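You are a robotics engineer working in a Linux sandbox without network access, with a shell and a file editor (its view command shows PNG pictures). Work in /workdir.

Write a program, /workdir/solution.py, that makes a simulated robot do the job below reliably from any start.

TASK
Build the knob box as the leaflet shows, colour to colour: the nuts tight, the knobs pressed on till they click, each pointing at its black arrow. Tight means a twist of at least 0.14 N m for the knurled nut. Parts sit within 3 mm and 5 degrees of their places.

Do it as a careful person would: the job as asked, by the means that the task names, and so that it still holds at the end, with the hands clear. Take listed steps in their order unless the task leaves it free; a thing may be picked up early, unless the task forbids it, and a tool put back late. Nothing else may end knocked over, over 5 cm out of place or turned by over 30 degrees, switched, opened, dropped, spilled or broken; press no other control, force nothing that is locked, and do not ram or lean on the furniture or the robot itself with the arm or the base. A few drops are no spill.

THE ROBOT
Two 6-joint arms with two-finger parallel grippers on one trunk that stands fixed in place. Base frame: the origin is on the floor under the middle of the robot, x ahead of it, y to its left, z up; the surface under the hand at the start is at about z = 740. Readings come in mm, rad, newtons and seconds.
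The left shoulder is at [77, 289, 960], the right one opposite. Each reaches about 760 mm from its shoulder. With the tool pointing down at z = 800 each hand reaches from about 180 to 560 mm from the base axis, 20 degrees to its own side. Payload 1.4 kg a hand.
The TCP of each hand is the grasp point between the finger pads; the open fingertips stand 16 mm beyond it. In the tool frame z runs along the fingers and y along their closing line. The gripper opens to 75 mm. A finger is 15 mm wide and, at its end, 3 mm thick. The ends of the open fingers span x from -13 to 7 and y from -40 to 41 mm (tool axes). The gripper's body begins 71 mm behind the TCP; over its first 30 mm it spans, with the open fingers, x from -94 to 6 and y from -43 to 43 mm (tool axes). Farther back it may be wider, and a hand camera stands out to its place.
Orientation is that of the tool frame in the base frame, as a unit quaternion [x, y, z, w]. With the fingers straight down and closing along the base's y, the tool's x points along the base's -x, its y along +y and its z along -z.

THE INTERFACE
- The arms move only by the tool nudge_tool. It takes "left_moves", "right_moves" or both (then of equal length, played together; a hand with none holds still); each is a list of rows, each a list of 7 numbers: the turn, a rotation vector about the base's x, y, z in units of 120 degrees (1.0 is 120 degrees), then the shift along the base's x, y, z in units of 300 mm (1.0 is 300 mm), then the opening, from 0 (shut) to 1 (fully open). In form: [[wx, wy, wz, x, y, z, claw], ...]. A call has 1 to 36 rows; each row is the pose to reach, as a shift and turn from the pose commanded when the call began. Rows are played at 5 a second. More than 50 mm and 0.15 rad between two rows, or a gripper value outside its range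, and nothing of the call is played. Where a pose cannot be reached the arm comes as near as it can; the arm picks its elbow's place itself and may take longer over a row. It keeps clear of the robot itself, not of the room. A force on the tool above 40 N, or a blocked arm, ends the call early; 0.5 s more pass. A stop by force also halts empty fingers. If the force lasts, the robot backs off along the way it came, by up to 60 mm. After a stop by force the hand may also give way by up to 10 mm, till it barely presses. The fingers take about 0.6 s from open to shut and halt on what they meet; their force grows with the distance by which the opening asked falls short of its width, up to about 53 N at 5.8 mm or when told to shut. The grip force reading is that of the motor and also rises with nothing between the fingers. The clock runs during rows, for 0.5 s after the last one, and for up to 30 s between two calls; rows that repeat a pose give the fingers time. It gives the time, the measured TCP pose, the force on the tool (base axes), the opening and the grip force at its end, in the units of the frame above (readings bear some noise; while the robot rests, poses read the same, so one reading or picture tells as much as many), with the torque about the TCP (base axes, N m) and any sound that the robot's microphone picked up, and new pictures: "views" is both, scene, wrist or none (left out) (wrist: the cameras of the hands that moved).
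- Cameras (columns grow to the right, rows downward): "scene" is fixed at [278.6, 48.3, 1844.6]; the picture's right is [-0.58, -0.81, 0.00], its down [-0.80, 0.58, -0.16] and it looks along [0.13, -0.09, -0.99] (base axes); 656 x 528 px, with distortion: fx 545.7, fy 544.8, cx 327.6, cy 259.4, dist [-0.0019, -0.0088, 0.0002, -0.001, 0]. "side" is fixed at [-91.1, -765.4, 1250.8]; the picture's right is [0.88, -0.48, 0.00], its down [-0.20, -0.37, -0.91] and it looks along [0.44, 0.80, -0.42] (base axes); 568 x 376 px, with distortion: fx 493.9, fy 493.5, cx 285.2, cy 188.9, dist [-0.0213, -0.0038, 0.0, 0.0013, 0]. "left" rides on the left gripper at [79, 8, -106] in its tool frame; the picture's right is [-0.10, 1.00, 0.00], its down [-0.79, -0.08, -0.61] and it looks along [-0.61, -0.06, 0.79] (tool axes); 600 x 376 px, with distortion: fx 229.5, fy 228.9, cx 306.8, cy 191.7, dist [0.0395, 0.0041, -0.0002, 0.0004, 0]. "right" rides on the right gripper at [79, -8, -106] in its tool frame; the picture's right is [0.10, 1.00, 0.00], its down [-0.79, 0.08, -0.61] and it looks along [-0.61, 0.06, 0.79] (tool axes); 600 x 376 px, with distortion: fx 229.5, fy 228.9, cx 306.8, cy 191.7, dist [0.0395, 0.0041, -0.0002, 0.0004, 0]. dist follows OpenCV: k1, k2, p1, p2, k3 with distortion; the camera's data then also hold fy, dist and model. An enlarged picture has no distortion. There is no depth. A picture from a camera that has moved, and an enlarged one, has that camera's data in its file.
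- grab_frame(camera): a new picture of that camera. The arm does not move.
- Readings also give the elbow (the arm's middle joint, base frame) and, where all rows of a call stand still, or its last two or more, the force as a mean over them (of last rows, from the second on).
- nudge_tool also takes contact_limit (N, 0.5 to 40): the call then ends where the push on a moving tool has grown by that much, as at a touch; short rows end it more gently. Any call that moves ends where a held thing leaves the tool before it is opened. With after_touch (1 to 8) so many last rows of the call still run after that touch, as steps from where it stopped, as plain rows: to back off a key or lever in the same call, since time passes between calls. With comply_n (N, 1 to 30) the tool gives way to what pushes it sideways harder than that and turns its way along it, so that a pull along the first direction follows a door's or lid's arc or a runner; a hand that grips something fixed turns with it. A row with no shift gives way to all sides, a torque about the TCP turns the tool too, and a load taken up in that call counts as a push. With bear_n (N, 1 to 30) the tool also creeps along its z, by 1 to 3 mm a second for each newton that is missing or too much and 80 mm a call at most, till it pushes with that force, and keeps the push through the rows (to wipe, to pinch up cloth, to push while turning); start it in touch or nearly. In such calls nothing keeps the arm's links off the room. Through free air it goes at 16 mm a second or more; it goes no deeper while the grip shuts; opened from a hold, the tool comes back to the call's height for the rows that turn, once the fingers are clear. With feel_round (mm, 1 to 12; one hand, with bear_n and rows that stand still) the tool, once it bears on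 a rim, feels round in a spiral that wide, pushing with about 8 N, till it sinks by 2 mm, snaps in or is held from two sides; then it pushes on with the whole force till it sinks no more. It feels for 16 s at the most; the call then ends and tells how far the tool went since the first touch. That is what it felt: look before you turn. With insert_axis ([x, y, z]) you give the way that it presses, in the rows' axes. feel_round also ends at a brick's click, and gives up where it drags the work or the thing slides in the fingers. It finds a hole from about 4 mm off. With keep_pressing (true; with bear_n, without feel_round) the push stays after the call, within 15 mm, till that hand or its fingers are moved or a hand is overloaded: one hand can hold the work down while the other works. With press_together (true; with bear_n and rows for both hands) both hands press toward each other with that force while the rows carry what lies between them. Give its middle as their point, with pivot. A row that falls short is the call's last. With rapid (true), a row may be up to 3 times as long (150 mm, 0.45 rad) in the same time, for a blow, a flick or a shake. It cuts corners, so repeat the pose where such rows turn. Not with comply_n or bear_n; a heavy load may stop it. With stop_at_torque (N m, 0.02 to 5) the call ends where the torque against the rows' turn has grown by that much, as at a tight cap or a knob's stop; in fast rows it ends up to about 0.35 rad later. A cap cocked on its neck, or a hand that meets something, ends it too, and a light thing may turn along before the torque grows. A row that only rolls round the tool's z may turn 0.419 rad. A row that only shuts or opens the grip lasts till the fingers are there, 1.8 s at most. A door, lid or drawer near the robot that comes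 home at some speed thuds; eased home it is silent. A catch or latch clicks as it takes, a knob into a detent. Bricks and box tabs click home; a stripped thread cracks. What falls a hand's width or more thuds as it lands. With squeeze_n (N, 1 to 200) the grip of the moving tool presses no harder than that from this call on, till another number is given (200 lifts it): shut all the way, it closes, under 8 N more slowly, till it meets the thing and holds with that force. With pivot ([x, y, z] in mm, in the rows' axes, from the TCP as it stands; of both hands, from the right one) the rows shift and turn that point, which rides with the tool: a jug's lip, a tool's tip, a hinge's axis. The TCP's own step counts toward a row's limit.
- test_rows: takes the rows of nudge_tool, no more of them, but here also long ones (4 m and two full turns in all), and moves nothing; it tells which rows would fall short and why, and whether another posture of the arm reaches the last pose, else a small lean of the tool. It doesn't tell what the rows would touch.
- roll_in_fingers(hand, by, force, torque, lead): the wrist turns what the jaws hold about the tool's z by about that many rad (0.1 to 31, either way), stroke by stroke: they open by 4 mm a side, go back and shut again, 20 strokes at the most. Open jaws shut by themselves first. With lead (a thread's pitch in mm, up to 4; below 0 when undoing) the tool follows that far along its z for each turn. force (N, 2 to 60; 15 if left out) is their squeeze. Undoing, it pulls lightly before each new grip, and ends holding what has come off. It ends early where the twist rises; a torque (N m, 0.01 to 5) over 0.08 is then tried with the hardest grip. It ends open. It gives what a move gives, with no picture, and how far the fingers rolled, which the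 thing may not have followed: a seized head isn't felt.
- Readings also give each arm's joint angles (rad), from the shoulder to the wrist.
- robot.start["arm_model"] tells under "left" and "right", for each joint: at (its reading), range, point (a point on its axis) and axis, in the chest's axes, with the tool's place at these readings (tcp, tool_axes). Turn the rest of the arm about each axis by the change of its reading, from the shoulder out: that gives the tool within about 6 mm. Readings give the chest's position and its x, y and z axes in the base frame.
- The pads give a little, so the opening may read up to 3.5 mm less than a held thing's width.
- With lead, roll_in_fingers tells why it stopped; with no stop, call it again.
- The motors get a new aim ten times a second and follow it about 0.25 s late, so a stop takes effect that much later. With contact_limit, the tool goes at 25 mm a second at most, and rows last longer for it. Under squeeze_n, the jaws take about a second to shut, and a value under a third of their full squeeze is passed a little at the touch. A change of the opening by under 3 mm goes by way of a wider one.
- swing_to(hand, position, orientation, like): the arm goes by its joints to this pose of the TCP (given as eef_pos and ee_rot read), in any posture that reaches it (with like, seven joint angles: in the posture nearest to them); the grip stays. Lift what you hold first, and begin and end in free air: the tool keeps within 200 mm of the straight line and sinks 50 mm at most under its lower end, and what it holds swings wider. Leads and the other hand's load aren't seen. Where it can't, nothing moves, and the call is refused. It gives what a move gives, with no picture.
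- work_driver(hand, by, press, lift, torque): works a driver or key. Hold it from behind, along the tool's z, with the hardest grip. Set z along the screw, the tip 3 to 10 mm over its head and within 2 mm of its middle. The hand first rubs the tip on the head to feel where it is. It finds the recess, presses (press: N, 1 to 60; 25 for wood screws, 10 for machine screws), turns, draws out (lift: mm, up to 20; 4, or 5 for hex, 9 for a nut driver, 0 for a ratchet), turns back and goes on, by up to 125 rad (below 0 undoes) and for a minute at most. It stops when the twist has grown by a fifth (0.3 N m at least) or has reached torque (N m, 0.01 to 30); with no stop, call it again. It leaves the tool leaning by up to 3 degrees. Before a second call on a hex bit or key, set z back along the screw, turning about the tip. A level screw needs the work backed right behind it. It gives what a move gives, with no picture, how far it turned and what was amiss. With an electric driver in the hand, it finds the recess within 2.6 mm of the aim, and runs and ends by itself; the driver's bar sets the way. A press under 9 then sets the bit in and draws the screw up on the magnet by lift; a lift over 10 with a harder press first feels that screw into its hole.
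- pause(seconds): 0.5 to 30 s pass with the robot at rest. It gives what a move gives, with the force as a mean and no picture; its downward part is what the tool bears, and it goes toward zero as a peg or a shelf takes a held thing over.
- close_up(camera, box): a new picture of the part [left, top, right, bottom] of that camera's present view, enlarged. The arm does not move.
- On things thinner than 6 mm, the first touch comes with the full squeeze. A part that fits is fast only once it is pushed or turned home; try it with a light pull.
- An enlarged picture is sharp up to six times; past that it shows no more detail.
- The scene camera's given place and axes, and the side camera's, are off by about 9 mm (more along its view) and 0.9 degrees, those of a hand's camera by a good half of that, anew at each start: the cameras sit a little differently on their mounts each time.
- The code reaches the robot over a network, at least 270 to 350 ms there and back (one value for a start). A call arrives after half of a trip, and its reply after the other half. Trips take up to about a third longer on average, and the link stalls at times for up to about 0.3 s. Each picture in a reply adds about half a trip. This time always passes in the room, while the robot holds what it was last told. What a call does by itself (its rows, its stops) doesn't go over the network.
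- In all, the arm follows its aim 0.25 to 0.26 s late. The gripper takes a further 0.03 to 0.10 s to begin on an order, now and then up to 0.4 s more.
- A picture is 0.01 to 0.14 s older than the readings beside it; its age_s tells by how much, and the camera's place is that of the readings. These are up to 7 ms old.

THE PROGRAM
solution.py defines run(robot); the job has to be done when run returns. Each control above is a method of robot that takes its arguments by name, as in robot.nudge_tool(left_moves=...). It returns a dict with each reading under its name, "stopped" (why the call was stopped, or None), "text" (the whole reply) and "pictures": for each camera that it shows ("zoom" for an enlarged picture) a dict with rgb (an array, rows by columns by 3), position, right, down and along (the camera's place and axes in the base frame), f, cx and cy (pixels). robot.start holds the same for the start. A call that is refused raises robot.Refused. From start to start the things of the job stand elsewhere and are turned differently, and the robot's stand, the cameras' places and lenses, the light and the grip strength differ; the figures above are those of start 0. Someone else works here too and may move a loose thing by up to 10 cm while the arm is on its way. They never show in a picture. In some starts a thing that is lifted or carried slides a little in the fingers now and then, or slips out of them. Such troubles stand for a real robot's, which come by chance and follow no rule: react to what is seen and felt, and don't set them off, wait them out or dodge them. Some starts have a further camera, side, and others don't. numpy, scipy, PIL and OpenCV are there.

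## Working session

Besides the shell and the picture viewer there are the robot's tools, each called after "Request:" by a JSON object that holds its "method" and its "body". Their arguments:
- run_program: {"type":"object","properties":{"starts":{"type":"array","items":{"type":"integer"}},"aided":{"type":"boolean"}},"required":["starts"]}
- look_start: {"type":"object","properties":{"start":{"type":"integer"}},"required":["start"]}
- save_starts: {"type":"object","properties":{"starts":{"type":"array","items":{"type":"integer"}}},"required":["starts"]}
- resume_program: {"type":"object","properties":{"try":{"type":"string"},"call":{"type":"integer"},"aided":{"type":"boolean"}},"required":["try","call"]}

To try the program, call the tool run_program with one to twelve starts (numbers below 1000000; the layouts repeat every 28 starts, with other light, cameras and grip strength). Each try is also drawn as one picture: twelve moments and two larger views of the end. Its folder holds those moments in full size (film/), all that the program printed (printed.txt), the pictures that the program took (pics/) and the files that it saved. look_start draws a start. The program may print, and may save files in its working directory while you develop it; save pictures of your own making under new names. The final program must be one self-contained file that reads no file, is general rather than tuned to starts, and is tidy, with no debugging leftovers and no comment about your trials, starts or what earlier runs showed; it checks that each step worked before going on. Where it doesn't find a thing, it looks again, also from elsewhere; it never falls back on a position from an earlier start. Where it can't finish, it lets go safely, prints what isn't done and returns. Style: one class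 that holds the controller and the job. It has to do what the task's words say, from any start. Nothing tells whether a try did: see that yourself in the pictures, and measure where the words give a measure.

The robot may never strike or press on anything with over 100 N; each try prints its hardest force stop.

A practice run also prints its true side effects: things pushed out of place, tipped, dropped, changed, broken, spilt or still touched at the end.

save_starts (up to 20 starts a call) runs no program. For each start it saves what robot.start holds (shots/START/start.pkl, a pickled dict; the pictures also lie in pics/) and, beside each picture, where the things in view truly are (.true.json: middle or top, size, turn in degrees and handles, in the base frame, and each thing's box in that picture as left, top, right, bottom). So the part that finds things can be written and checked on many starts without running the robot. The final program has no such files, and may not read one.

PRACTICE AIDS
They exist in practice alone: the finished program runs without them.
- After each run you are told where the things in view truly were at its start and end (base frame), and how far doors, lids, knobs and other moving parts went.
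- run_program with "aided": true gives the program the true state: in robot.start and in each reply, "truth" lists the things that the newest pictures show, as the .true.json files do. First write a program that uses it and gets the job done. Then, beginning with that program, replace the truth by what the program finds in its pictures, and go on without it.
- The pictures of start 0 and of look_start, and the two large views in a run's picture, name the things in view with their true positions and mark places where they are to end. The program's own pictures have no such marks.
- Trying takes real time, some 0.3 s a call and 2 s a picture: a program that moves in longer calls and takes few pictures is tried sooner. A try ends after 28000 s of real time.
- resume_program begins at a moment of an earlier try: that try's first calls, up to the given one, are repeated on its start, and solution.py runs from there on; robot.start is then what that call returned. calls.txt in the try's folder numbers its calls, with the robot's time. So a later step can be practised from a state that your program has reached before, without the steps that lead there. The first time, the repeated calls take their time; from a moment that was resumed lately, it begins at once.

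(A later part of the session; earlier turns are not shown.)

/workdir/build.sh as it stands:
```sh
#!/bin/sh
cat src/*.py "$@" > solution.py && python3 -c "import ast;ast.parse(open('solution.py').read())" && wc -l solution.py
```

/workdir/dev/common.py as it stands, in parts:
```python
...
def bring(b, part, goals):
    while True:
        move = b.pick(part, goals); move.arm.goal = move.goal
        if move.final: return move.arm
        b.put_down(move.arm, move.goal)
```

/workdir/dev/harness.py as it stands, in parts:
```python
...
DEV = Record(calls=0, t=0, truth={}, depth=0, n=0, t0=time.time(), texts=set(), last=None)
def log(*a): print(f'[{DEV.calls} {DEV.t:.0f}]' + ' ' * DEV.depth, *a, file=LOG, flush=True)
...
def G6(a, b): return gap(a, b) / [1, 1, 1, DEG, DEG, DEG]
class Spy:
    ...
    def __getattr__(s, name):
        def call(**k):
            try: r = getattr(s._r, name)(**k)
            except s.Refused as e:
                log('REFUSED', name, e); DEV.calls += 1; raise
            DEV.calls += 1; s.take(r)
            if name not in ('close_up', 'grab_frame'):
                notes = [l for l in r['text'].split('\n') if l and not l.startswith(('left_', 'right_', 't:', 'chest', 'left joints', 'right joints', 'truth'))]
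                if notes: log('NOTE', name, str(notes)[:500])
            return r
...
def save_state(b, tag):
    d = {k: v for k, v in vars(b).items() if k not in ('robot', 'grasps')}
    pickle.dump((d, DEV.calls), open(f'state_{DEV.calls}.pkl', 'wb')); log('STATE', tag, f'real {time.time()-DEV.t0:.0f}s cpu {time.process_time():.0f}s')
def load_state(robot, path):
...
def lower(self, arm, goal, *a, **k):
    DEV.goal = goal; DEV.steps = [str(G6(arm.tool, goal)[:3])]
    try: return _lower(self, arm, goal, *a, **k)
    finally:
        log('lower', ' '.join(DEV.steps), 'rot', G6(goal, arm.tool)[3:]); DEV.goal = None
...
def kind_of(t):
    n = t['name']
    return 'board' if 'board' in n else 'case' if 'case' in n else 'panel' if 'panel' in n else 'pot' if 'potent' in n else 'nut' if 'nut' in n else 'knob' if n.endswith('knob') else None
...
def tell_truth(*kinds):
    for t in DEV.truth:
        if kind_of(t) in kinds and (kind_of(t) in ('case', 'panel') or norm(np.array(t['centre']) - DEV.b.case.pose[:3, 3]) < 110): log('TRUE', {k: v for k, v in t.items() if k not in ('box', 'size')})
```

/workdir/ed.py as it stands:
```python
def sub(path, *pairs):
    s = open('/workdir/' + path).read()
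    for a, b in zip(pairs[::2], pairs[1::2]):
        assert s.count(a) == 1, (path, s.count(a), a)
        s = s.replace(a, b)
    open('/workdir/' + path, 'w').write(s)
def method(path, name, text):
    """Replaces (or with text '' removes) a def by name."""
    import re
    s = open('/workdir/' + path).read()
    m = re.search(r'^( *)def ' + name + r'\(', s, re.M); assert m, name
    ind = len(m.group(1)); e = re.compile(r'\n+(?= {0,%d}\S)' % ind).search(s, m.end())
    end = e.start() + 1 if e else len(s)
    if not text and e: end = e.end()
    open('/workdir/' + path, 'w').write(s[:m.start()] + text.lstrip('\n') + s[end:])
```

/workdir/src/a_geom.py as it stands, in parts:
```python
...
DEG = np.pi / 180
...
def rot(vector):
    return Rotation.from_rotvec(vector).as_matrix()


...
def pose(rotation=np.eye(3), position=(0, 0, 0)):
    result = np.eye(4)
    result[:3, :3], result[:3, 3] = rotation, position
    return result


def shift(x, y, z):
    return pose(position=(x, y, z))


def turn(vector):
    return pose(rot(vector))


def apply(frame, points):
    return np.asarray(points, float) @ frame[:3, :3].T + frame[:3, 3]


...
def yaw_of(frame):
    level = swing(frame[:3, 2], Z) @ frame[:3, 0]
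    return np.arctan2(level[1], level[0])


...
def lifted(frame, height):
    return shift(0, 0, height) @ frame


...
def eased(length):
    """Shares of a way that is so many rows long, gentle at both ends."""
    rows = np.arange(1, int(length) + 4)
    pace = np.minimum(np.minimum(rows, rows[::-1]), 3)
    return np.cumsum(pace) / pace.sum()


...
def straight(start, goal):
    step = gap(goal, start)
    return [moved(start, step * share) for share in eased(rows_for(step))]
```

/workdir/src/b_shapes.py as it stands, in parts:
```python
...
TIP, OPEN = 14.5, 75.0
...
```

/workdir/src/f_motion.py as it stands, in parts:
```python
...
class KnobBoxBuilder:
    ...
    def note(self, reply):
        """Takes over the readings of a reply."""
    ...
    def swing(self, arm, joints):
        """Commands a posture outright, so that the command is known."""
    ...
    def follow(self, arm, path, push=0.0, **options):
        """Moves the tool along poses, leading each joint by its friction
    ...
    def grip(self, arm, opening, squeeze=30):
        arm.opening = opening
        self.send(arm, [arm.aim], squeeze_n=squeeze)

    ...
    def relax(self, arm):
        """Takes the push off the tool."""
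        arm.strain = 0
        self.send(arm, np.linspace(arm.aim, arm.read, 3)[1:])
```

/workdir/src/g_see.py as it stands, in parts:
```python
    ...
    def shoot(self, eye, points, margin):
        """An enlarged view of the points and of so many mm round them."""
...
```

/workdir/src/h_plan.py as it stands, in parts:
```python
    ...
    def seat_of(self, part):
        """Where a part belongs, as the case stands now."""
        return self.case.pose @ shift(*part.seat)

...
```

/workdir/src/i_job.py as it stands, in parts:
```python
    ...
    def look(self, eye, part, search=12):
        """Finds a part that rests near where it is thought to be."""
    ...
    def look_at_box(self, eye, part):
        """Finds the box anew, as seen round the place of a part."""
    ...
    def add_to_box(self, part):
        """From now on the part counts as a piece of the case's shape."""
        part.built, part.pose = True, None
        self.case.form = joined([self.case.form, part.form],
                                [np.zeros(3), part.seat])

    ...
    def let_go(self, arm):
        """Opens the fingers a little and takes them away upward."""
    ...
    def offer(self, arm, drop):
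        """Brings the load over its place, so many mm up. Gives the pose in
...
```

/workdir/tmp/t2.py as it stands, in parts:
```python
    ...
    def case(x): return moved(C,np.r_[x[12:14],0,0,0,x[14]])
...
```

```bash
cd /workdir && ./lg 018 260 | grep -v ' grip ' | sed 's/\.0\b//g'
```

```text
[201 580] resumed at t 579.7
[260 584] 56.3
[261 585] push 0 [-0.9 0.9 -0.8] yaw 150 w 19.8 F [-1.5 1.1 -0.7] T [-40. 10. 20.] lag [8.] 
[263 587] step [-1.2 1.1 -0.9] yaw 141 w 19.8 F [-2.9 2. 0.2] T [-90. -50. 80.] lag [-7.9] [342, -25, 752] y-90 t0 [341, 3, 768] y-92 t1 [345, 2, 770] y31 t1
[265 590] step [-1.1 1.2 -0.9] yaw 132 w 19.8 F [-1.2 0.3 -0.] T [-20. -30. 30.] lag [-9.4] [342, -25, 752] y-90 t0 [341, 3, 768] y-92 t1 [345, 2, 770] y22 t1
[267 592] step [-1.5 1.3 -0.9] yaw 123 w 19.8 F [-1.8 1.4 0.3] T [-80. -30. 60.] lag [-7.] [342, -25, 752] y-90 t0 [341, 3, 768] y-92 t1 [345, 2, 770] y13 t1
[269 594] step [-1.5 1.4 -0.9] yaw 114 w 19.5 F [-2.2 1.3 0.1] T [-80. -50. 50.] lag [-4.4] [342, -25, 752] y-90 t0 [341, 3, 768] y-92 t1 [346, 2, 770] y4 t1
[271 597] step [-1.4 1. -0.7] yaw 105 w 19.5 F [-2.7 2.8 0.7] T [-160. -40. 80.] lag [-8.4] [342, -25, 752] y-90 t0 [341, 3, 769] y-93 t1 [346, 2, 771] y-5 t1
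[275 603] 56.1
[276 604] push 1.5 [-1.1 1.7 -0.9] yaw 105 w 19.5 F [-0.5 0.1 2.8] T [60. -50. -60.] lag [5.4] 
[278 606] step [-1.2 1.2 -0.4] yaw 96 w 19.5 F [-2.5 2.6 1.8] T [-60. -70. 50.] lag [-9.2] [342, -25, 752] y-90 t0 [341, 3, 768] y-92 t0 [345, 2, 770] y-13 t0
[280 609] step [-1.1 1.2 -0.3] yaw 87 w 19.5 F [-2.9 3.1 2.] T [-220. -30. 90.] lag [-12.6] [342, -25, 752] y-90 t0 [341, 3, 768] y-93 t0 [345, 2, 770] y-21 t0
[282 611] step [-1. 1.3 -0.4] yaw 78 w 19.5 F [-2.6 3.3 1.9] T [-280. -70. 100.] lag [-9.5] [342, -25, 752] y-90 t0 [341, 3, 768] y-93 t0 [345, 2, 770] y-30 t0
[284 613] step [-1. 1.2 -0.4] yaw 70 w 19.5 F [-2.7 3.2 2.2] T [-150. 0. 120.] lag [-18.1] [342, -25, 752] y-90 t0 [341, 3, 768] y-93 t0 [345, 2, 770] y-39 t0
[286 616] step [-0.8 1. -0.2] yaw 61 w 19.5 F [-0.7 0.9 2.4] T [120. -10. 180.] lag [-24.9] [342, -25, 752] y-90 t0 [341, 2, 768] y-93 t0 [345, 2, 770] y-47 t0
[290 622] 56.3
[291 623] push 3 [-1.4 1.5 -3.7] yaw 60 w 19.8 F [-3.5 3.3 2.2] T [-210. -90. -70.] lag [10.6] 
[293 625] step [-1.1 1.1 -3.6] yaw 53 w 19.5 F [-2.4 1.9 2.7] T [70. -60. 270.] lag [-36.9] [342, -25, 752] y-90 t0 [341, 2, 768] y-93 t0 [345, 2, 770] y-54 t0
[295 628] step [-0.8 0.8 -3.6] yaw 44 w 19.5 F [-0.9 0.3 2.5] T [60. -50. 320.] lag [-41.8] [342, -25, 752] y-90 t0 [341, 2, 768] y-93 t0 [345, 2, 770] y-61 t0
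[297 630] step [-0.1 -0. -3.2] yaw 35 w 19.2 F [-1.6 1.2 2.9] T [-50. -30. 340.] lag [-42.8] [342, -25, 752] y-90 t0 [341, 2, 768] y-93 t0 [345, 2, 770] y-61 t0
[299 632] step [0.5 -0.7 -2.7] yaw 27 w 19.2 F [1.9 -2.8 2.5] T [20. 70. 470.] lag [-56.9] [342, -25, 752] y-90 t0 [341, 2, 768] y-93 t0 [345, 2, 770] y-68 t0
[301 635] step [0.5 -1.1 -2.8] yaw 19 w 19.5 F [0. -1.8 1.9] T [-40. 0. 580.] lag [-67.6] [342, -25, 752] y-90 t0 [341, 2, 768] y-93 t0 [345, 2, 770] y-74 t0
[305 641] 56.4
[306 642] push 4.5 [-0.7 0.7 -4.7] yaw 15 w 19.5 F [-0.7 2.2 -0.] T [-50. -30. -10.] lag [12.2] 
[308 644] step [-0.5 0.4 -4.6] yaw 10 w 19.8 F [1.7 -2.2 3.6] T [-110. 10. 520.] lag [-67.5] [342, -25, 752] y-90 t0 [341, 2, 768] y-93 t0 [345, 2, 770] y-76 t0
[310 646] step [-0.9 1.7 -4.7] yaw -0 w 19.8 F [1.2 -1.7 2.6] T [-60. 60. 390.] lag [-46.7] [342, -25, 752] y-90 t0 [341, 2, 768] y-93 t0 [345, 2, 770] y-77 t0
[312 649] step [-0.6 0.9 -4.6] yaw -10 w 19.2 F [1. -1.3 2.6] T [-30. 10. 280.] lag [-34.] [342, -25, 752] y-90 t0 [341, 2, 768] y-93 t0 [345, 2, 770] y-77 t0
[314 651] step [-0.7 0.8 -4.7] yaw -17 w 19.5 F [0.8 -1.3 2.7] T [-150. 110. 660.] lag [-74.] [342, -25, 752] y-90 t0 [341, 2, 768] y-93 t0 [345, 2, 770] y-78 t0
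[316 654] step [-0.4 0.7 -4.7] yaw -26 w 19.8 F [1.6 -2.6 3.2] T [-80. 50. 560.] lag [-62.7] [342, -25, 752] y-90 t0 [341, 2, 768] y-93 t0 [345, 2, 770] y-80 t0
[320 660] 55.7
[321 661] push 6 [-0.9 1.7 -5.2] yaw -30 w 19.8 F [-0.8 2.4 5.6] T [-130. -100. -50.] lag [10.8] 
[323 663] step [0.1 1.6 -4.7] yaw -37 w 19.5 F [1.3 -2. 4.8] T [20. 30. 330.] lag [-43.4] [342, -25, 752] y-90 t0 [341, 2, 768] y-93 t0 [345, 2, 770] y-80 t0
[325 665] step [-0.6 0.3 -4.5] yaw -45 w 19.2 F [1.7 -3. 4.4] T [90. 40. 410.] lag [-47.3] [342, -25, 752] y-90 t0 [341, 2, 768] y-93 t0 [345, 2, 770] y-80 t0
[327 668] step [-0.2 0.7 -4.6] yaw -53 w 19.5 F [0.9 -1.3 3.9] T [-100. 50. 590.] lag [-71.6] [342, -25, 752] y-90 t0 [341, 2, 768] y-93 t0 [345, 2, 770] y-81 t0
[329 670] step [1. 1.4 -4.7] yaw -63 w 19.8 F [1. -2. 4.6] T [-20. 50. 370.] lag [-52.1] [342, -25, 752] y-90 t0 [341, 2, 768] y-93 t0 [345, 2, 770] y-82 t0
[331 673] step [1.2 1.8 -5.] yaw -73 w 19.2 F [0.8 -2.8 4.2] T [-30. 10. 260.] lag [-29.1] [342, -25, 752] y-90 t0 [341, 2, 768] y-93 t0 [345, 2, 770] y-82 t0
[334 677] t: 677.3
left_eef_pos: [339.5, -15.6, 792.3]
left_ee_rot: [0.978, 0.207, 0.008, 0.039]
left_ft_force: [-2, 1.6, 0.3]
left_ft_torque: [-0.02, -0.01, 0.04]
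left_width: 28.2
left_grip_force: 0
left_joint angles: [0.941, 0.653, 0, 1.737, 0.674, 1.553, -1.782]
left_elbow: [165.9, 154, 1169.8]
right_eef_pos: [208.8, -335.7, 961.5]
right_ee_rot: [0.005, 1, -0.01, 0.006]
right_ft_force: [0.5, 0.1, 0.6]
right_ft_torque: [0.01, -0.01, 0.01]
right_width: 74.4
right_grip_force: 0.1
right_joint angles: [-0.171, -0.307, 0, 2.155, 1.278, 1.588, -0.162]
right_elbow: [0.9, -290, 1211.9]
left joints allow a turn about the tool's z of: [0.175, -4.014]
chest position: [-0.1, -0, 960.1]
chest axes: [[1, 0, 0], [0, 1, 0], [0, 0, 1]]
```

```bash
cd /workdir && cat > dev/x6.py <<'EOF'
def run(robot):
    b = load_state(robot, '/workdir/runs/014_start3/state_201.pkl')
    try:
        p = b.nuts[1]; arm = b.arms[0]
        axis = pose(position=apply(arm.tool, [0, 0, TIP]))
        base = inv(axis) @ arm.tool
        def tool(a, dz=0): return lifted(axis @ turn(Z * a) @ base, dz)
        def tell(tag, pic=True):
            s = ''
            if pic:
                b.shoot(arm, axis[None, :3, 3], 60)
                for t in DEV.truth:
                    if kind_of(t) in ('case', 'nut', 'knob') and norm(np.array(t['centre']) - b.case.pose[:3, 3]) < 110: s += f" {t['centre']} y{t['yaw']} t{t['tilt']}"
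            log(tag, apply(inv(axis) @ arm.tool, [0, 0, TIP]), 'yaw %.0f' % (yaw_of(arm.tool @ inv(base)) / DEG), 'w', arm.width, 'F', arm.force, 'T', arm.torque * 1000, 'lag', ((arm.aim - arm.read) * 1000)[5:], s)
        def go(a0, a1, dz, push=0, **k):
            b.follow(arm, [tool(a0 + s * (a1 - a0), dz) for s in eased(abs(a1 - a0) / .13)], push, **k)
        lo, hi = -85 * DEG, 150 * DEG
        b.note(robot.start); b.swing(arm, arm.read); dz = -2; arm.opening = 28; DEV.calls = 258
        b.follow(arm, [tool(hi, dz + 6)] * 2 + [tool(hi, dz)] * 2)
        b.grip(arm, 0, 200)
        sw = b.swing
        def swing_(arm, j): tell('stopped', False); sw(arm, j)
        b.swing = swing_
        try: go(hi, lo, dz, 2, stop_at_torque=0.15)
        except RuntimeError as e: log(e)
        del b.swing
        tell('after')
        a = yaw_of(arm.tool @ inv(base))
        for i in range(3):
            a -= 3 * DEG; b.follow(arm, [tool(a, dz)] * 3, 2); tell('step')
        b.let_go(arm); b.add_to_box(p)
        p = b.knobs[1]
        arm = bring(b, p, [b.seat_of(p)])
        goal = b.offer(arm, 14)
        save_state(b, 'knob offered')
        b.lower(arm, goal, 14, beyond=3, strain=6); tell('on')
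        b.grip(arm, 0, 200)
        for push in (5, 10, 15, 20, 25, 30):
            here = goal.copy(); here[2, 3] = arm.tool[2, 3]
            b.follow(arm, [here] * 3, push); tell(f'push {push}')
        b.let_go(arm); b.look_at_box(arm, p); b.look(arm, p); log('SEAT', G6(p.pose, b.seat_of(p))); tell_truth('knob')
    except Exception: log(traceback.format_exc())
EOF
./build.sh dev/harness.py dev/common.py dev/x6.py
```

```text
1483 solution.py
```

Request:
{"method": "resume_program", "body": {"try": "016_start3", "call": 257, "aided": true}}

```text
start 3: the program ran to its end; ended at 645 s after 50 calls; force stops 0; side effects: none; picture: runs/019_start3/film.png
truly, at the start (base frame, mm): knob box case middle [342.0, -25.0, 752.0], turned -90.0 degrees; red potentiometer middle [642.0, 73.0, 769.0], turned -60.0 degrees; yellow potentiometer middle [593.0, 223.0, 769.0], turned -163.0 degrees; green potentiometer middle [391.0, 209.0, 765.0], turned 110.0 degrees; blue potentiometer middle [602.0, 280.0, 769.0], turned 44.0 degrees; front panel middle [543.0, -35.0, 758.0], turned -90.0 degrees; knurled nut middle [450.0, 208.0, 753.0], turned 33.0 degrees; red knob middle [524.0, -288.0, 758.0], turned -121.0 degrees; knurled nut middle [526.0, 294.0, 753.0], turned 37.0 degrees; yellow knob middle [313.0, -181.0, 749.0], turned -134.0 degrees; knurled nut middle [466.0, -325.0, 753.0], turned 87.0 degrees; green knob middle [394.0, -214.0, 753.0], turned 95.0 degrees; knurled nut middle [519.0, -352.0, 753.0], turned 59.0 degrees; blue knob middle [503.0, -197.0, 758.0], turned -110.0 degrees; knob project board middle [555.0, -35.0, 748.0], turned -90.0 degrees
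truly, at the end (base frame, mm): knob box case middle [342.0, -25.0, 752.0], turned -90.0 degrees; red potentiometer middle [340.0, 59.0, 768.0], turned -91.0 degrees; yellow potentiometer middle [341.0, 3.0, 768.0], turned -92.0 degrees; green potentiometer middle [341.0, -53.0, 768.0], turned -91.0 degrees; blue potentiometer middle [341.0, -109.0, 768.0], turned -91.0 degrees; front panel middle [342.0, -26.0, 765.0], turned -89.0 degrees; knurled nut middle [345.0, 2.0, 770.0], turned -29.0 degrees; red knob middle [524.0, -288.0, 758.0], turned -121.0 degrees; knurled nut middle [526.0, 294.0, 753.0], turned 37.0 degrees; yellow knob middle [345.0, 2.0, 784.0], turned -88.0 degrees; knurled nut middle [466.0, -325.0, 753.0], turned 87.0 degrees; green knob middle [394.0, -214.0, 753.0], turned 95.0 degrees; knurled nut middle [519.0, -352.0, 753.0], turned 59.0 degrees; blue knob middle [503.0, -197.0, 758.0], turned -110.0 degrees; knob project board middle [555.0, -35.0, 748.0], turned -90.0 degrees
```

```bash
cd /workdir && ./lg 019 300 | grep -v ' grip ' | sed 's/\.0\b//g'
```

```text
[201 580] resumed at t 579.7
[261 587] NOTE nudge_tool ['stopped in row 10 (left hand): the torque grew by the amount asked; the commanded pose is now the measured one']
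[261 587] stopped [-0. 1.6 -2.5] yaw 90 w 19.8 F [0.8 -0.8 1.1] T [-290. -100. -50.] lag [-2874.7] 
[262 588] stopped in row 10 (left hand): the torque grew by the amount asked; the commanded pose is now the measured one
[263 588] after [-1.1 1. -2.3] yaw 90 w 19.8 F [-1.5 0.9 0.] T [-190. -70. -30.] lag [0.1] [342, -25, 752] y-90 t0 [345, 2, 770] y-20 t0
[265 590] step [-0.5 1.5 -2.9] yaw 87 w 19.8 F [-2.1 2.5 2.4] T [-160. 40. 80.] lag [-10.9] [342, -25, 752] y-90 t0 [345, 2, 770] y-23 t0
[267 592] step [-0.7 1.6 -2.5] yaw 84 w 19.8 F [-2.5 3. 1.3] T [-300. -40. 100.] lag [-10.1] [342, -25, 752] y-90 t0 [345, 2, 770] y-26 t0
[269 594] step [-0.1 1.5 -2.1] yaw 81 w 19.8 F [-1.1 1. -0.1] T [-170. 0. 60.] lag [-11.8] [342, -25, 752] y-90 t0 [345, 2, 770] y-29 t0
[272 598] pick yellow knob 
[272 598] plan yellow knob right lean 0 idx 1100 final True [335.9 5.4 775.4] yaw-89.5 tilt0.5
[273 603] travel left [210. 330. 960.] miss [1. -1.9 -1.6 -0.8 0.1 0.3]
[274 606] travel right [308.6 -176. 804.4] miss [1.2 -3.3 1.2 -0.4 -0.3 -0.]
[275 606] find 0275_001 yellow knob s0.80 m1.06 n202 d [-4. 0.5 3. -0.3 0.4 -0.5] [304.6 -175.5 743.] yaw-133.6 tilt0.5 0.2s
[275 606] plan yellow knob right lean 0 idx 1100 final True [335.9 5.4 775.4] yaw-89.5 tilt0.5
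[276 609] lower [0.3 -0. 0.4] rot [-0.5 -0.2 -0.1]
[277 611] offer right 14
[278 615] travel right [335.1 5.8 829.7] miss [0.6 -0.8 -0. 0.1 -0.1 -0.3]
[279 615] find 0279_002 yellow knob s0.79 m0.96 n136 d [0.5 1.7 -2.6 1.3 -1. -0.4] [335.8 7.9 808.8] yaw-89.6 tilt1.2 0.1s
[280 615] find 0280_003 case s0.77 m0.80 n491 d [-0.9 3.8 1.5 0.1 1.8 0.8] [332.3 -19.1 742.2] yaw-88.7 tilt1.7 0.7s
[280 615] STATE knob offered real 100s cpu 3s
[288 625] lower [-0.9 -1.7 31.9] (0.6 -2.7 z24.4 F0) (1.1 0.2 z21.9 F-1) (-0.6 1.1 z20.1 F0) (-1.1 0.5 z17.7 F0) (-1 0.7 z15 F-0) (-1.2 2.3 z14.5 F1) (-1 1.6 z12.9 F2) (-1.1 1.4 z12.6 F3) rot [-0.5 -0.4 0.]
[289 625] on [-3.1 4.1 22.7] yaw 132 w 22.8 F [-1.9 -0.9 3.] T [40. -30. 0.] lag [0.1] [342, -25, 752] y-90 t0 [345, 2, 770] y-29 t0 [343, 4, 797] y-89 t3
[292 629] push 5 [-2.2 3.8 22.4] yaw 132 w 22.8 F [0.6 0.9 5.] T [-20. 20. 20.] lag [4.7] [342, -25, 752] y-90 t0 [345, 2, 770] y-29 t0 [344, 4, 797] y-89 t3
[294 631] push 10 [-2.8 4.6 21.7] yaw 132 w 22.8 F [-0.9 -0.8 9.7] T [-30. 20. -30.] lag [1.4] [342, -25, 752] y-90 t0 [345, 2, 770] y-29 t0 [344, 4, 797] y-89 t3
[296 633] push 15 [-2.6 4.4 21.1] yaw 132 w 22.8 F [0.5 0.8 13.8] T [-70. 30. -30.] lag [-11.] [342, -25, 752] y-90 t0 [345, 2, 770] y-29 t0 [344, 4, 797] y-89 t3
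[298 635] push 20 [-2. 3.6 20.3] yaw 132 w 22.8 F [1.9 2.5 19.2] T [-50. -10. -50.] lag [-7.1] [342, -25, 752] y-90 t0 [345, 2, 770] y-29 t0 [345, 2, 784] y-88 t3
[300 637] push 25 [-1.7 3.2 6.3] yaw 133 w 22.5 F [-2.7 -2.8 19.9] T [210. -180. -10.] lag [-0.7] [342, -25, 752] y-90 t0 [345, 2, 770] y-29 t0 [345, 2, 784] y-88 t3
[302 639] push 30 [-2.5 1.5 4.7] yaw 132 w 22.5 F [0.7 0.7 28.2] T [-60. -110. -40.] lag [4.7] [342, -25, 752] y-90 t0 [345, 2, 770] y-29 t0 [345, 2, 784] y-88 t2
[306 644] find 0306_004 case s0.83 m0.74 n433 d [0.8 -0.8 0.7 0.1 -1.3 0.3] [333.1 -19.9 742.8] yaw-88.4 tilt0.4 0.7s
[307 644] find 0307_005 yellow knob s0.75 m1.11 n202 d [-1.6 -0.1 2.9 -0.1 -0.9 1.6] [335.6 7.7 779.1] yaw-87.1 tilt0.9 0.2s
[307 644] SEAT [0. -0.7 1.4 -0.2 0.4 1.3]
[307 644] TRUE {'name': 'yellow knob', 'centre': [345, 2, 784], 'yaw': -88, 'tilt': 0, 'foot_top_z': [775, 793]}
```

```bash
cd /workdir && grep -l -i "dither\|decay" dev/*.py; python3 - <<'EOF'
from ed import *
sub('dev/harness.py', "            if name not in ('close_up', 'grab_frame'):\n", "            if name in ('close_up', 'grab_frame'):\n                for l in r['text'].split('\\n'):\n                    if any(w in l for w in ('sound', 'click', 'crack', 'thud', 'heard')): log('SOUND', l[:200])\n            else:\n")
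EOF
cat > dev/x7.py <<'EOF'
def run(robot):
    b = load_state(robot, '/workdir/runs/019_start3/state_280.pkl')
    try:
        p = b.knobs[1]; arm = b.arms[1]
        goal = b.seat_of(p) @ inv(arm.hold)
        def tell(tag):
            s = ''
            b.shoot(arm, goal[None, :3, 3], 60)
            for t in DEV.truth:
                if kind_of(t) in ('nut', 'knob') and norm(np.array(t['centre']) - b.case.pose[:3, 3]) < 110: s += f" {t['centre']} y{t['yaw']} t{t['tilt']}"
            log(tag, G6(arm.tool @ arm.hold, b.seat_of(p)), 'w', arm.width, 'F', arm.force, s)
        b.grip(arm, 0, 200)
        for off in ((0, 0), (3, 0), (0, -3), (-2, 2)):
            g = shift(*off, 0) @ goal
            b.follow(arm, straight(arm.tool, lifted(g, 25)))
            b.lower(arm, g, 14, beyond=3, strain=4); tell(f'on {off}')
            h = arm.tool[2, 3] - g[2, 3]
            for r0, r1 in ((2, 4), (4, 7), (7, 10)):
                n = 24
                b.follow(arm, [shift(*(rot(Z * k * np.pi / 6) @ X * (r0 + (r1 - r0) * k / n) + Z * h)) @ g for k in range(n)] + [lifted(g, h)] * 2, 4); tell(f'spiral {r1}')
            b.relax(arm)
        for push in (6, 9, 12, 15, 18, 21, 24):
            b.follow(arm, [arm.tool] * 5, push); tell(f'push {push}')
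    except Exception: log(traceback.format_exc())
EOF
./build.sh dev/harness.py dev/common.py dev/x7.py
```

```text
1468 solution.py
```

Request:
{"method": "resume_program", "body": {"try": "019_start3", "call": 280, "aided": true}}

```text
start 3: the program ran to its end; ended at 743 s after 66 calls; force stops 0; side effects: kb knob yellow is still touched; picture: runs/020_start3/film.png
truly, at the start (base frame, mm): knob box case middle [342.0, -25.0, 752.0], turned -90.0 degrees; red potentiometer middle [642.0, 73.0, 769.0], turned -60.0 degrees; yellow potentiometer middle [593.0, 223.0, 769.0], turned -163.0 degrees; green potentiometer middle [391.0, 209.0, 765.0], turned 110.0 degrees; blue potentiometer middle [602.0, 280.0, 769.0], turned 44.0 degrees; front panel middle [543.0, -35.0, 758.0], turned -90.0 degrees; knurled nut middle [450.0, 208.0, 753.0], turned 33.0 degrees; red knob middle [524.0, -288.0, 758.0], turned -121.0 degrees; knurled nut middle [526.0, 294.0, 753.0], turned 37.0 degrees; yellow knob middle [313.0, -181.0, 749.0], turned -134.0 degrees; knurled nut middle [466.0, -325.0, 753.0], turned 87.0 degrees; green knob middle [394.0, -214.0, 753.0], turned 95.0 degrees; knurled nut middle [519.0, -352.0, 753.0], turned 59.0 degrees; blue knob middle [503.0, -197.0, 758.0], turned -110.0 degrees; knob project board middle [555.0, -35.0, 748.0], turned -90.0 degrees
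truly, at the end (base frame, mm): knob box case middle [342.0, -25.0, 752.0], turned -90.0 degrees; red potentiometer middle [341.0, 59.0, 768.0], turned -91.0 degrees; yellow potentiometer middle [341.0, 3.0, 768.0], turned -92.0 degrees; green potentiometer middle [341.0, -53.0, 768.0], turned -90.0 degrees; blue potentiometer middle [341.0, -109.0, 768.0], turned -90.0 degrees; front panel middle [342.0, -26.0, 765.0], turned -90.0 degrees; knurled nut middle [345.0, 3.0, 770.0], turned -28.0 degrees; red knob middle [524.0, -288.0, 758.0], turned -121.0 degrees; knurled nut middle [526.0, 294.0, 753.0], turned 37.0 degrees; yellow knob middle [346.0, 2.0, 784.0], turned -88.0 degrees; knurled nut middle [466.0, -325.0, 753.0], turned 87.0 degrees; green knob middle [394.0, -214.0, 753.0], turned 95.0 degrees; knurled nut middle [519.0, -352.0, 753.0], turned 59.0 degrees; blue knob middle [503.0, -197.0, 758.0], turned -110.0 degrees; knob project board middle [555.0, -35.0, 748.0], turned -90.0 degrees
```

```bash
cd /workdir && ./lg 020 300 | grep -v ' grip ' | sed 's/\.0\b//g'
```

```text
[280 616] resumed at t 616
[292 630] lower [-1.3 1.1 26.5] (-1.1 0.1 z23.5 F-0) (-0.7 -1.5 z20.3 F0) (0.3 -0.2 z18.2 F0) (2 1.3 z13 F1) (0.9 0 z8.5 F-0) (1.7 -0.5 z7.4 F-1) (0.5 -0.1 z7.1 F0) (1.4 -0.5 z4.7 F0) (0.6 0.5 z1.7 F0) (-0.2 0.3 z0.6 F2) rot [-0.2 0. 0.2]
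[293 630] on (0, 0) [-0.2 0.4 0.6 0.2 -0. -0.2] w 22.8 F [-2. -2.1 2.5] [345, 2, 770] y-29 t0 [345, 3, 785] y-89 t3
[294 637] NOTE nudge_tool ['heard: snap']
[295 637] spiral 4 [1.5 0.6 -0.1 0.1 -0.4 0.2] w 22.8 F [1.4 1.5 1.7] [345, 3, 770] y-28 t0 [346, 3, 784] y-88 t2
[297 643] spiral 7 [2. 0.3 0.4 0.2 0.1 0.2] w 22.5 F [-0.3 -0.3 1.3] [346, 3, 771] y-28 t2 [346, 3, 785] y-88 t2
[299 650] spiral 10 [1.9 0.7 0.4 0.4 0.1 0.3] w 22.5 F [2.9 0.9 4.] [346, 3, 771] y-28 t1 [346, 3, 785] y-88 t2
[302 654] lower [-0.2 0.8 18.2] (1 2.2 z20.1 F-1) rot [0. 0. 0.]
[303 654] on (3, 0) [4.1 2.2 20.1 -0. -0. -0.] w 22.5 F [2.6 2.1 -1.2] [348, 5, 789] y-28 t2 [349, 5, 803] y-88 t2
[305 661] spiral 4 [2.6 0.6 7.2 -0.1 0.3 0.2] w 22.5 F [3.7 3.1 -1.5] [347, 3, 776] y-28 t2 [347, 3, 790] y-88 t2
[307 668] spiral 7 [2.2 0.9 6.7 0.3 1. -0.] w 22.5 F [1.5 1.4 -1.3] [346, 4, 776] y-28 t2 [347, 4, 790] y-88 t2
[309 674] spiral 10 [2.4 0.7 7.7 0.2 1. -0.2] w 22.5 F [0.9 0.8 -1.7] [347, 4, 777] y-29 t2 [347, 4, 791] y-88 t2
[313 680] lower [1.2 0.5 18.4] (0.2 -0.4 z17.5 F-2) (-0.4 0.2 z16.4 F-2) rot [0. -0.2 -0.1]
[314 680] on (0, -3) [-0.5 -2.8 16.4 -0. 0.2 0.1] w 22.5 F [2.4 1.7 -1.9] [344, 1, 786] y-28 t2 [344, 1, 800] y-88 t2
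[316 686] spiral 4 [0.7 -0.7 3.4 0.4 -0.1 0.3] w 22.5 F [1.2 -0.9 -1.] [346, 2, 773] y-29 t1 [346, 2, 787] y-88 t1
[318 693] spiral 7 [1.1 -0.6 4.8 0.6 0.4 -0.2] w 22.5 F [-0.7 -1.8 -2.7] [346, 3, 774] y-29 t2 [346, 3, 788] y-88 t2
[320 699] spiral 10 [1.4 -0.3 5.4 0.8 0.5 -0.] w 22.5 F [-0.4 0.7 -1.1] [346, 3, 775] y-29 t2 [347, 3, 789] y-88 t2
[324 705] lower [1.3 -1.2 16.6] (0.7 -0.2 z17 F-2) (1.1 0.7 z17.2 F-2) rot [0.2 -0. -0.2]
[325 705] on (-2, 2) [-1. 2.7 17.2 -0.2 0. 0.2] w 22.5 F [3.4 3.1 -2.4] [343, 5, 786] y-28 t1 [344, 5, 800] y-88 t1
[327 711] spiral 4 [-0.4 2.5 10.3 0.2 0.1 0.] w 22.5 F [1.7 0. 1.1] [344, 5, 780] y-28 t1 [344, 5, 794] y-88 t2
[329 718] spiral 7 [0.5 0.4 4.2 -0.1 0.2 0.] w 22.5 F [1.7 0.8 -1.4] [345, 3, 773] y-28 t1 [345, 3, 787] y-88 t1
[331 724] spiral 10 [1.8 1.6 5.8 0.3 0.5 -0.3] w 22.5 F [1.7 0.5 -0.5] [346, 4, 775] y-29 t2 [347, 4, 789] y-88 t2
[334 728] push 6 [1.3 0.6 0. -0.3 0.8 0.2] w 22.5 F [-2.9 -3.4 3.] [346, 3, 771] y-28 t2 [346, 3, 785] y-88 t2
[336 730] push 9 [1.2 0.9 -0.5 -0.3 0.8 0.3] w 22.5 F [-1.7 -2. 6.] [346, 3, 771] y-28 t2 [346, 3, 785] y-88 t2
[338 733] push 12 [1.2 0.6 -0.9 -0.3 0.8 0.1] w 22.5 F [0.9 1. 10.3] [346, 3, 771] y-28 t1 [346, 3, 785] y-88 t2
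[340 735] push 15 [0.6 0.9 -1.4 -0.3 0.8 0.3] w 22.5 F [-0.6 -0.1 11.8] [346, 3, 770] y-28 t1 [346, 3, 784] y-88 t1
[342 738] push 18 [0.9 0.4 -2.1 -0.4 0.8 0.1] w 22.5 F [0.1 1.2 15.9] [346, 3, 770] y-28 t0 [346, 3, 784] y-88 t1
[344 740] push 21 [1.1 -0. -2.6 -0.4 0.6 0.1] w 22.5 F [0.3 2.1 18.6] [345, 3, 770] y-28 t0 [346, 2, 784] y-88 t1
[346 742] push 24 [1.5 -0.5 -3.1 -0.4 0.6 -0.1] w 22.8 F [-0.5 0.5 21.2] [345, 3, 770] y-28 t0 [346, 2, 784] y-88 t1
```

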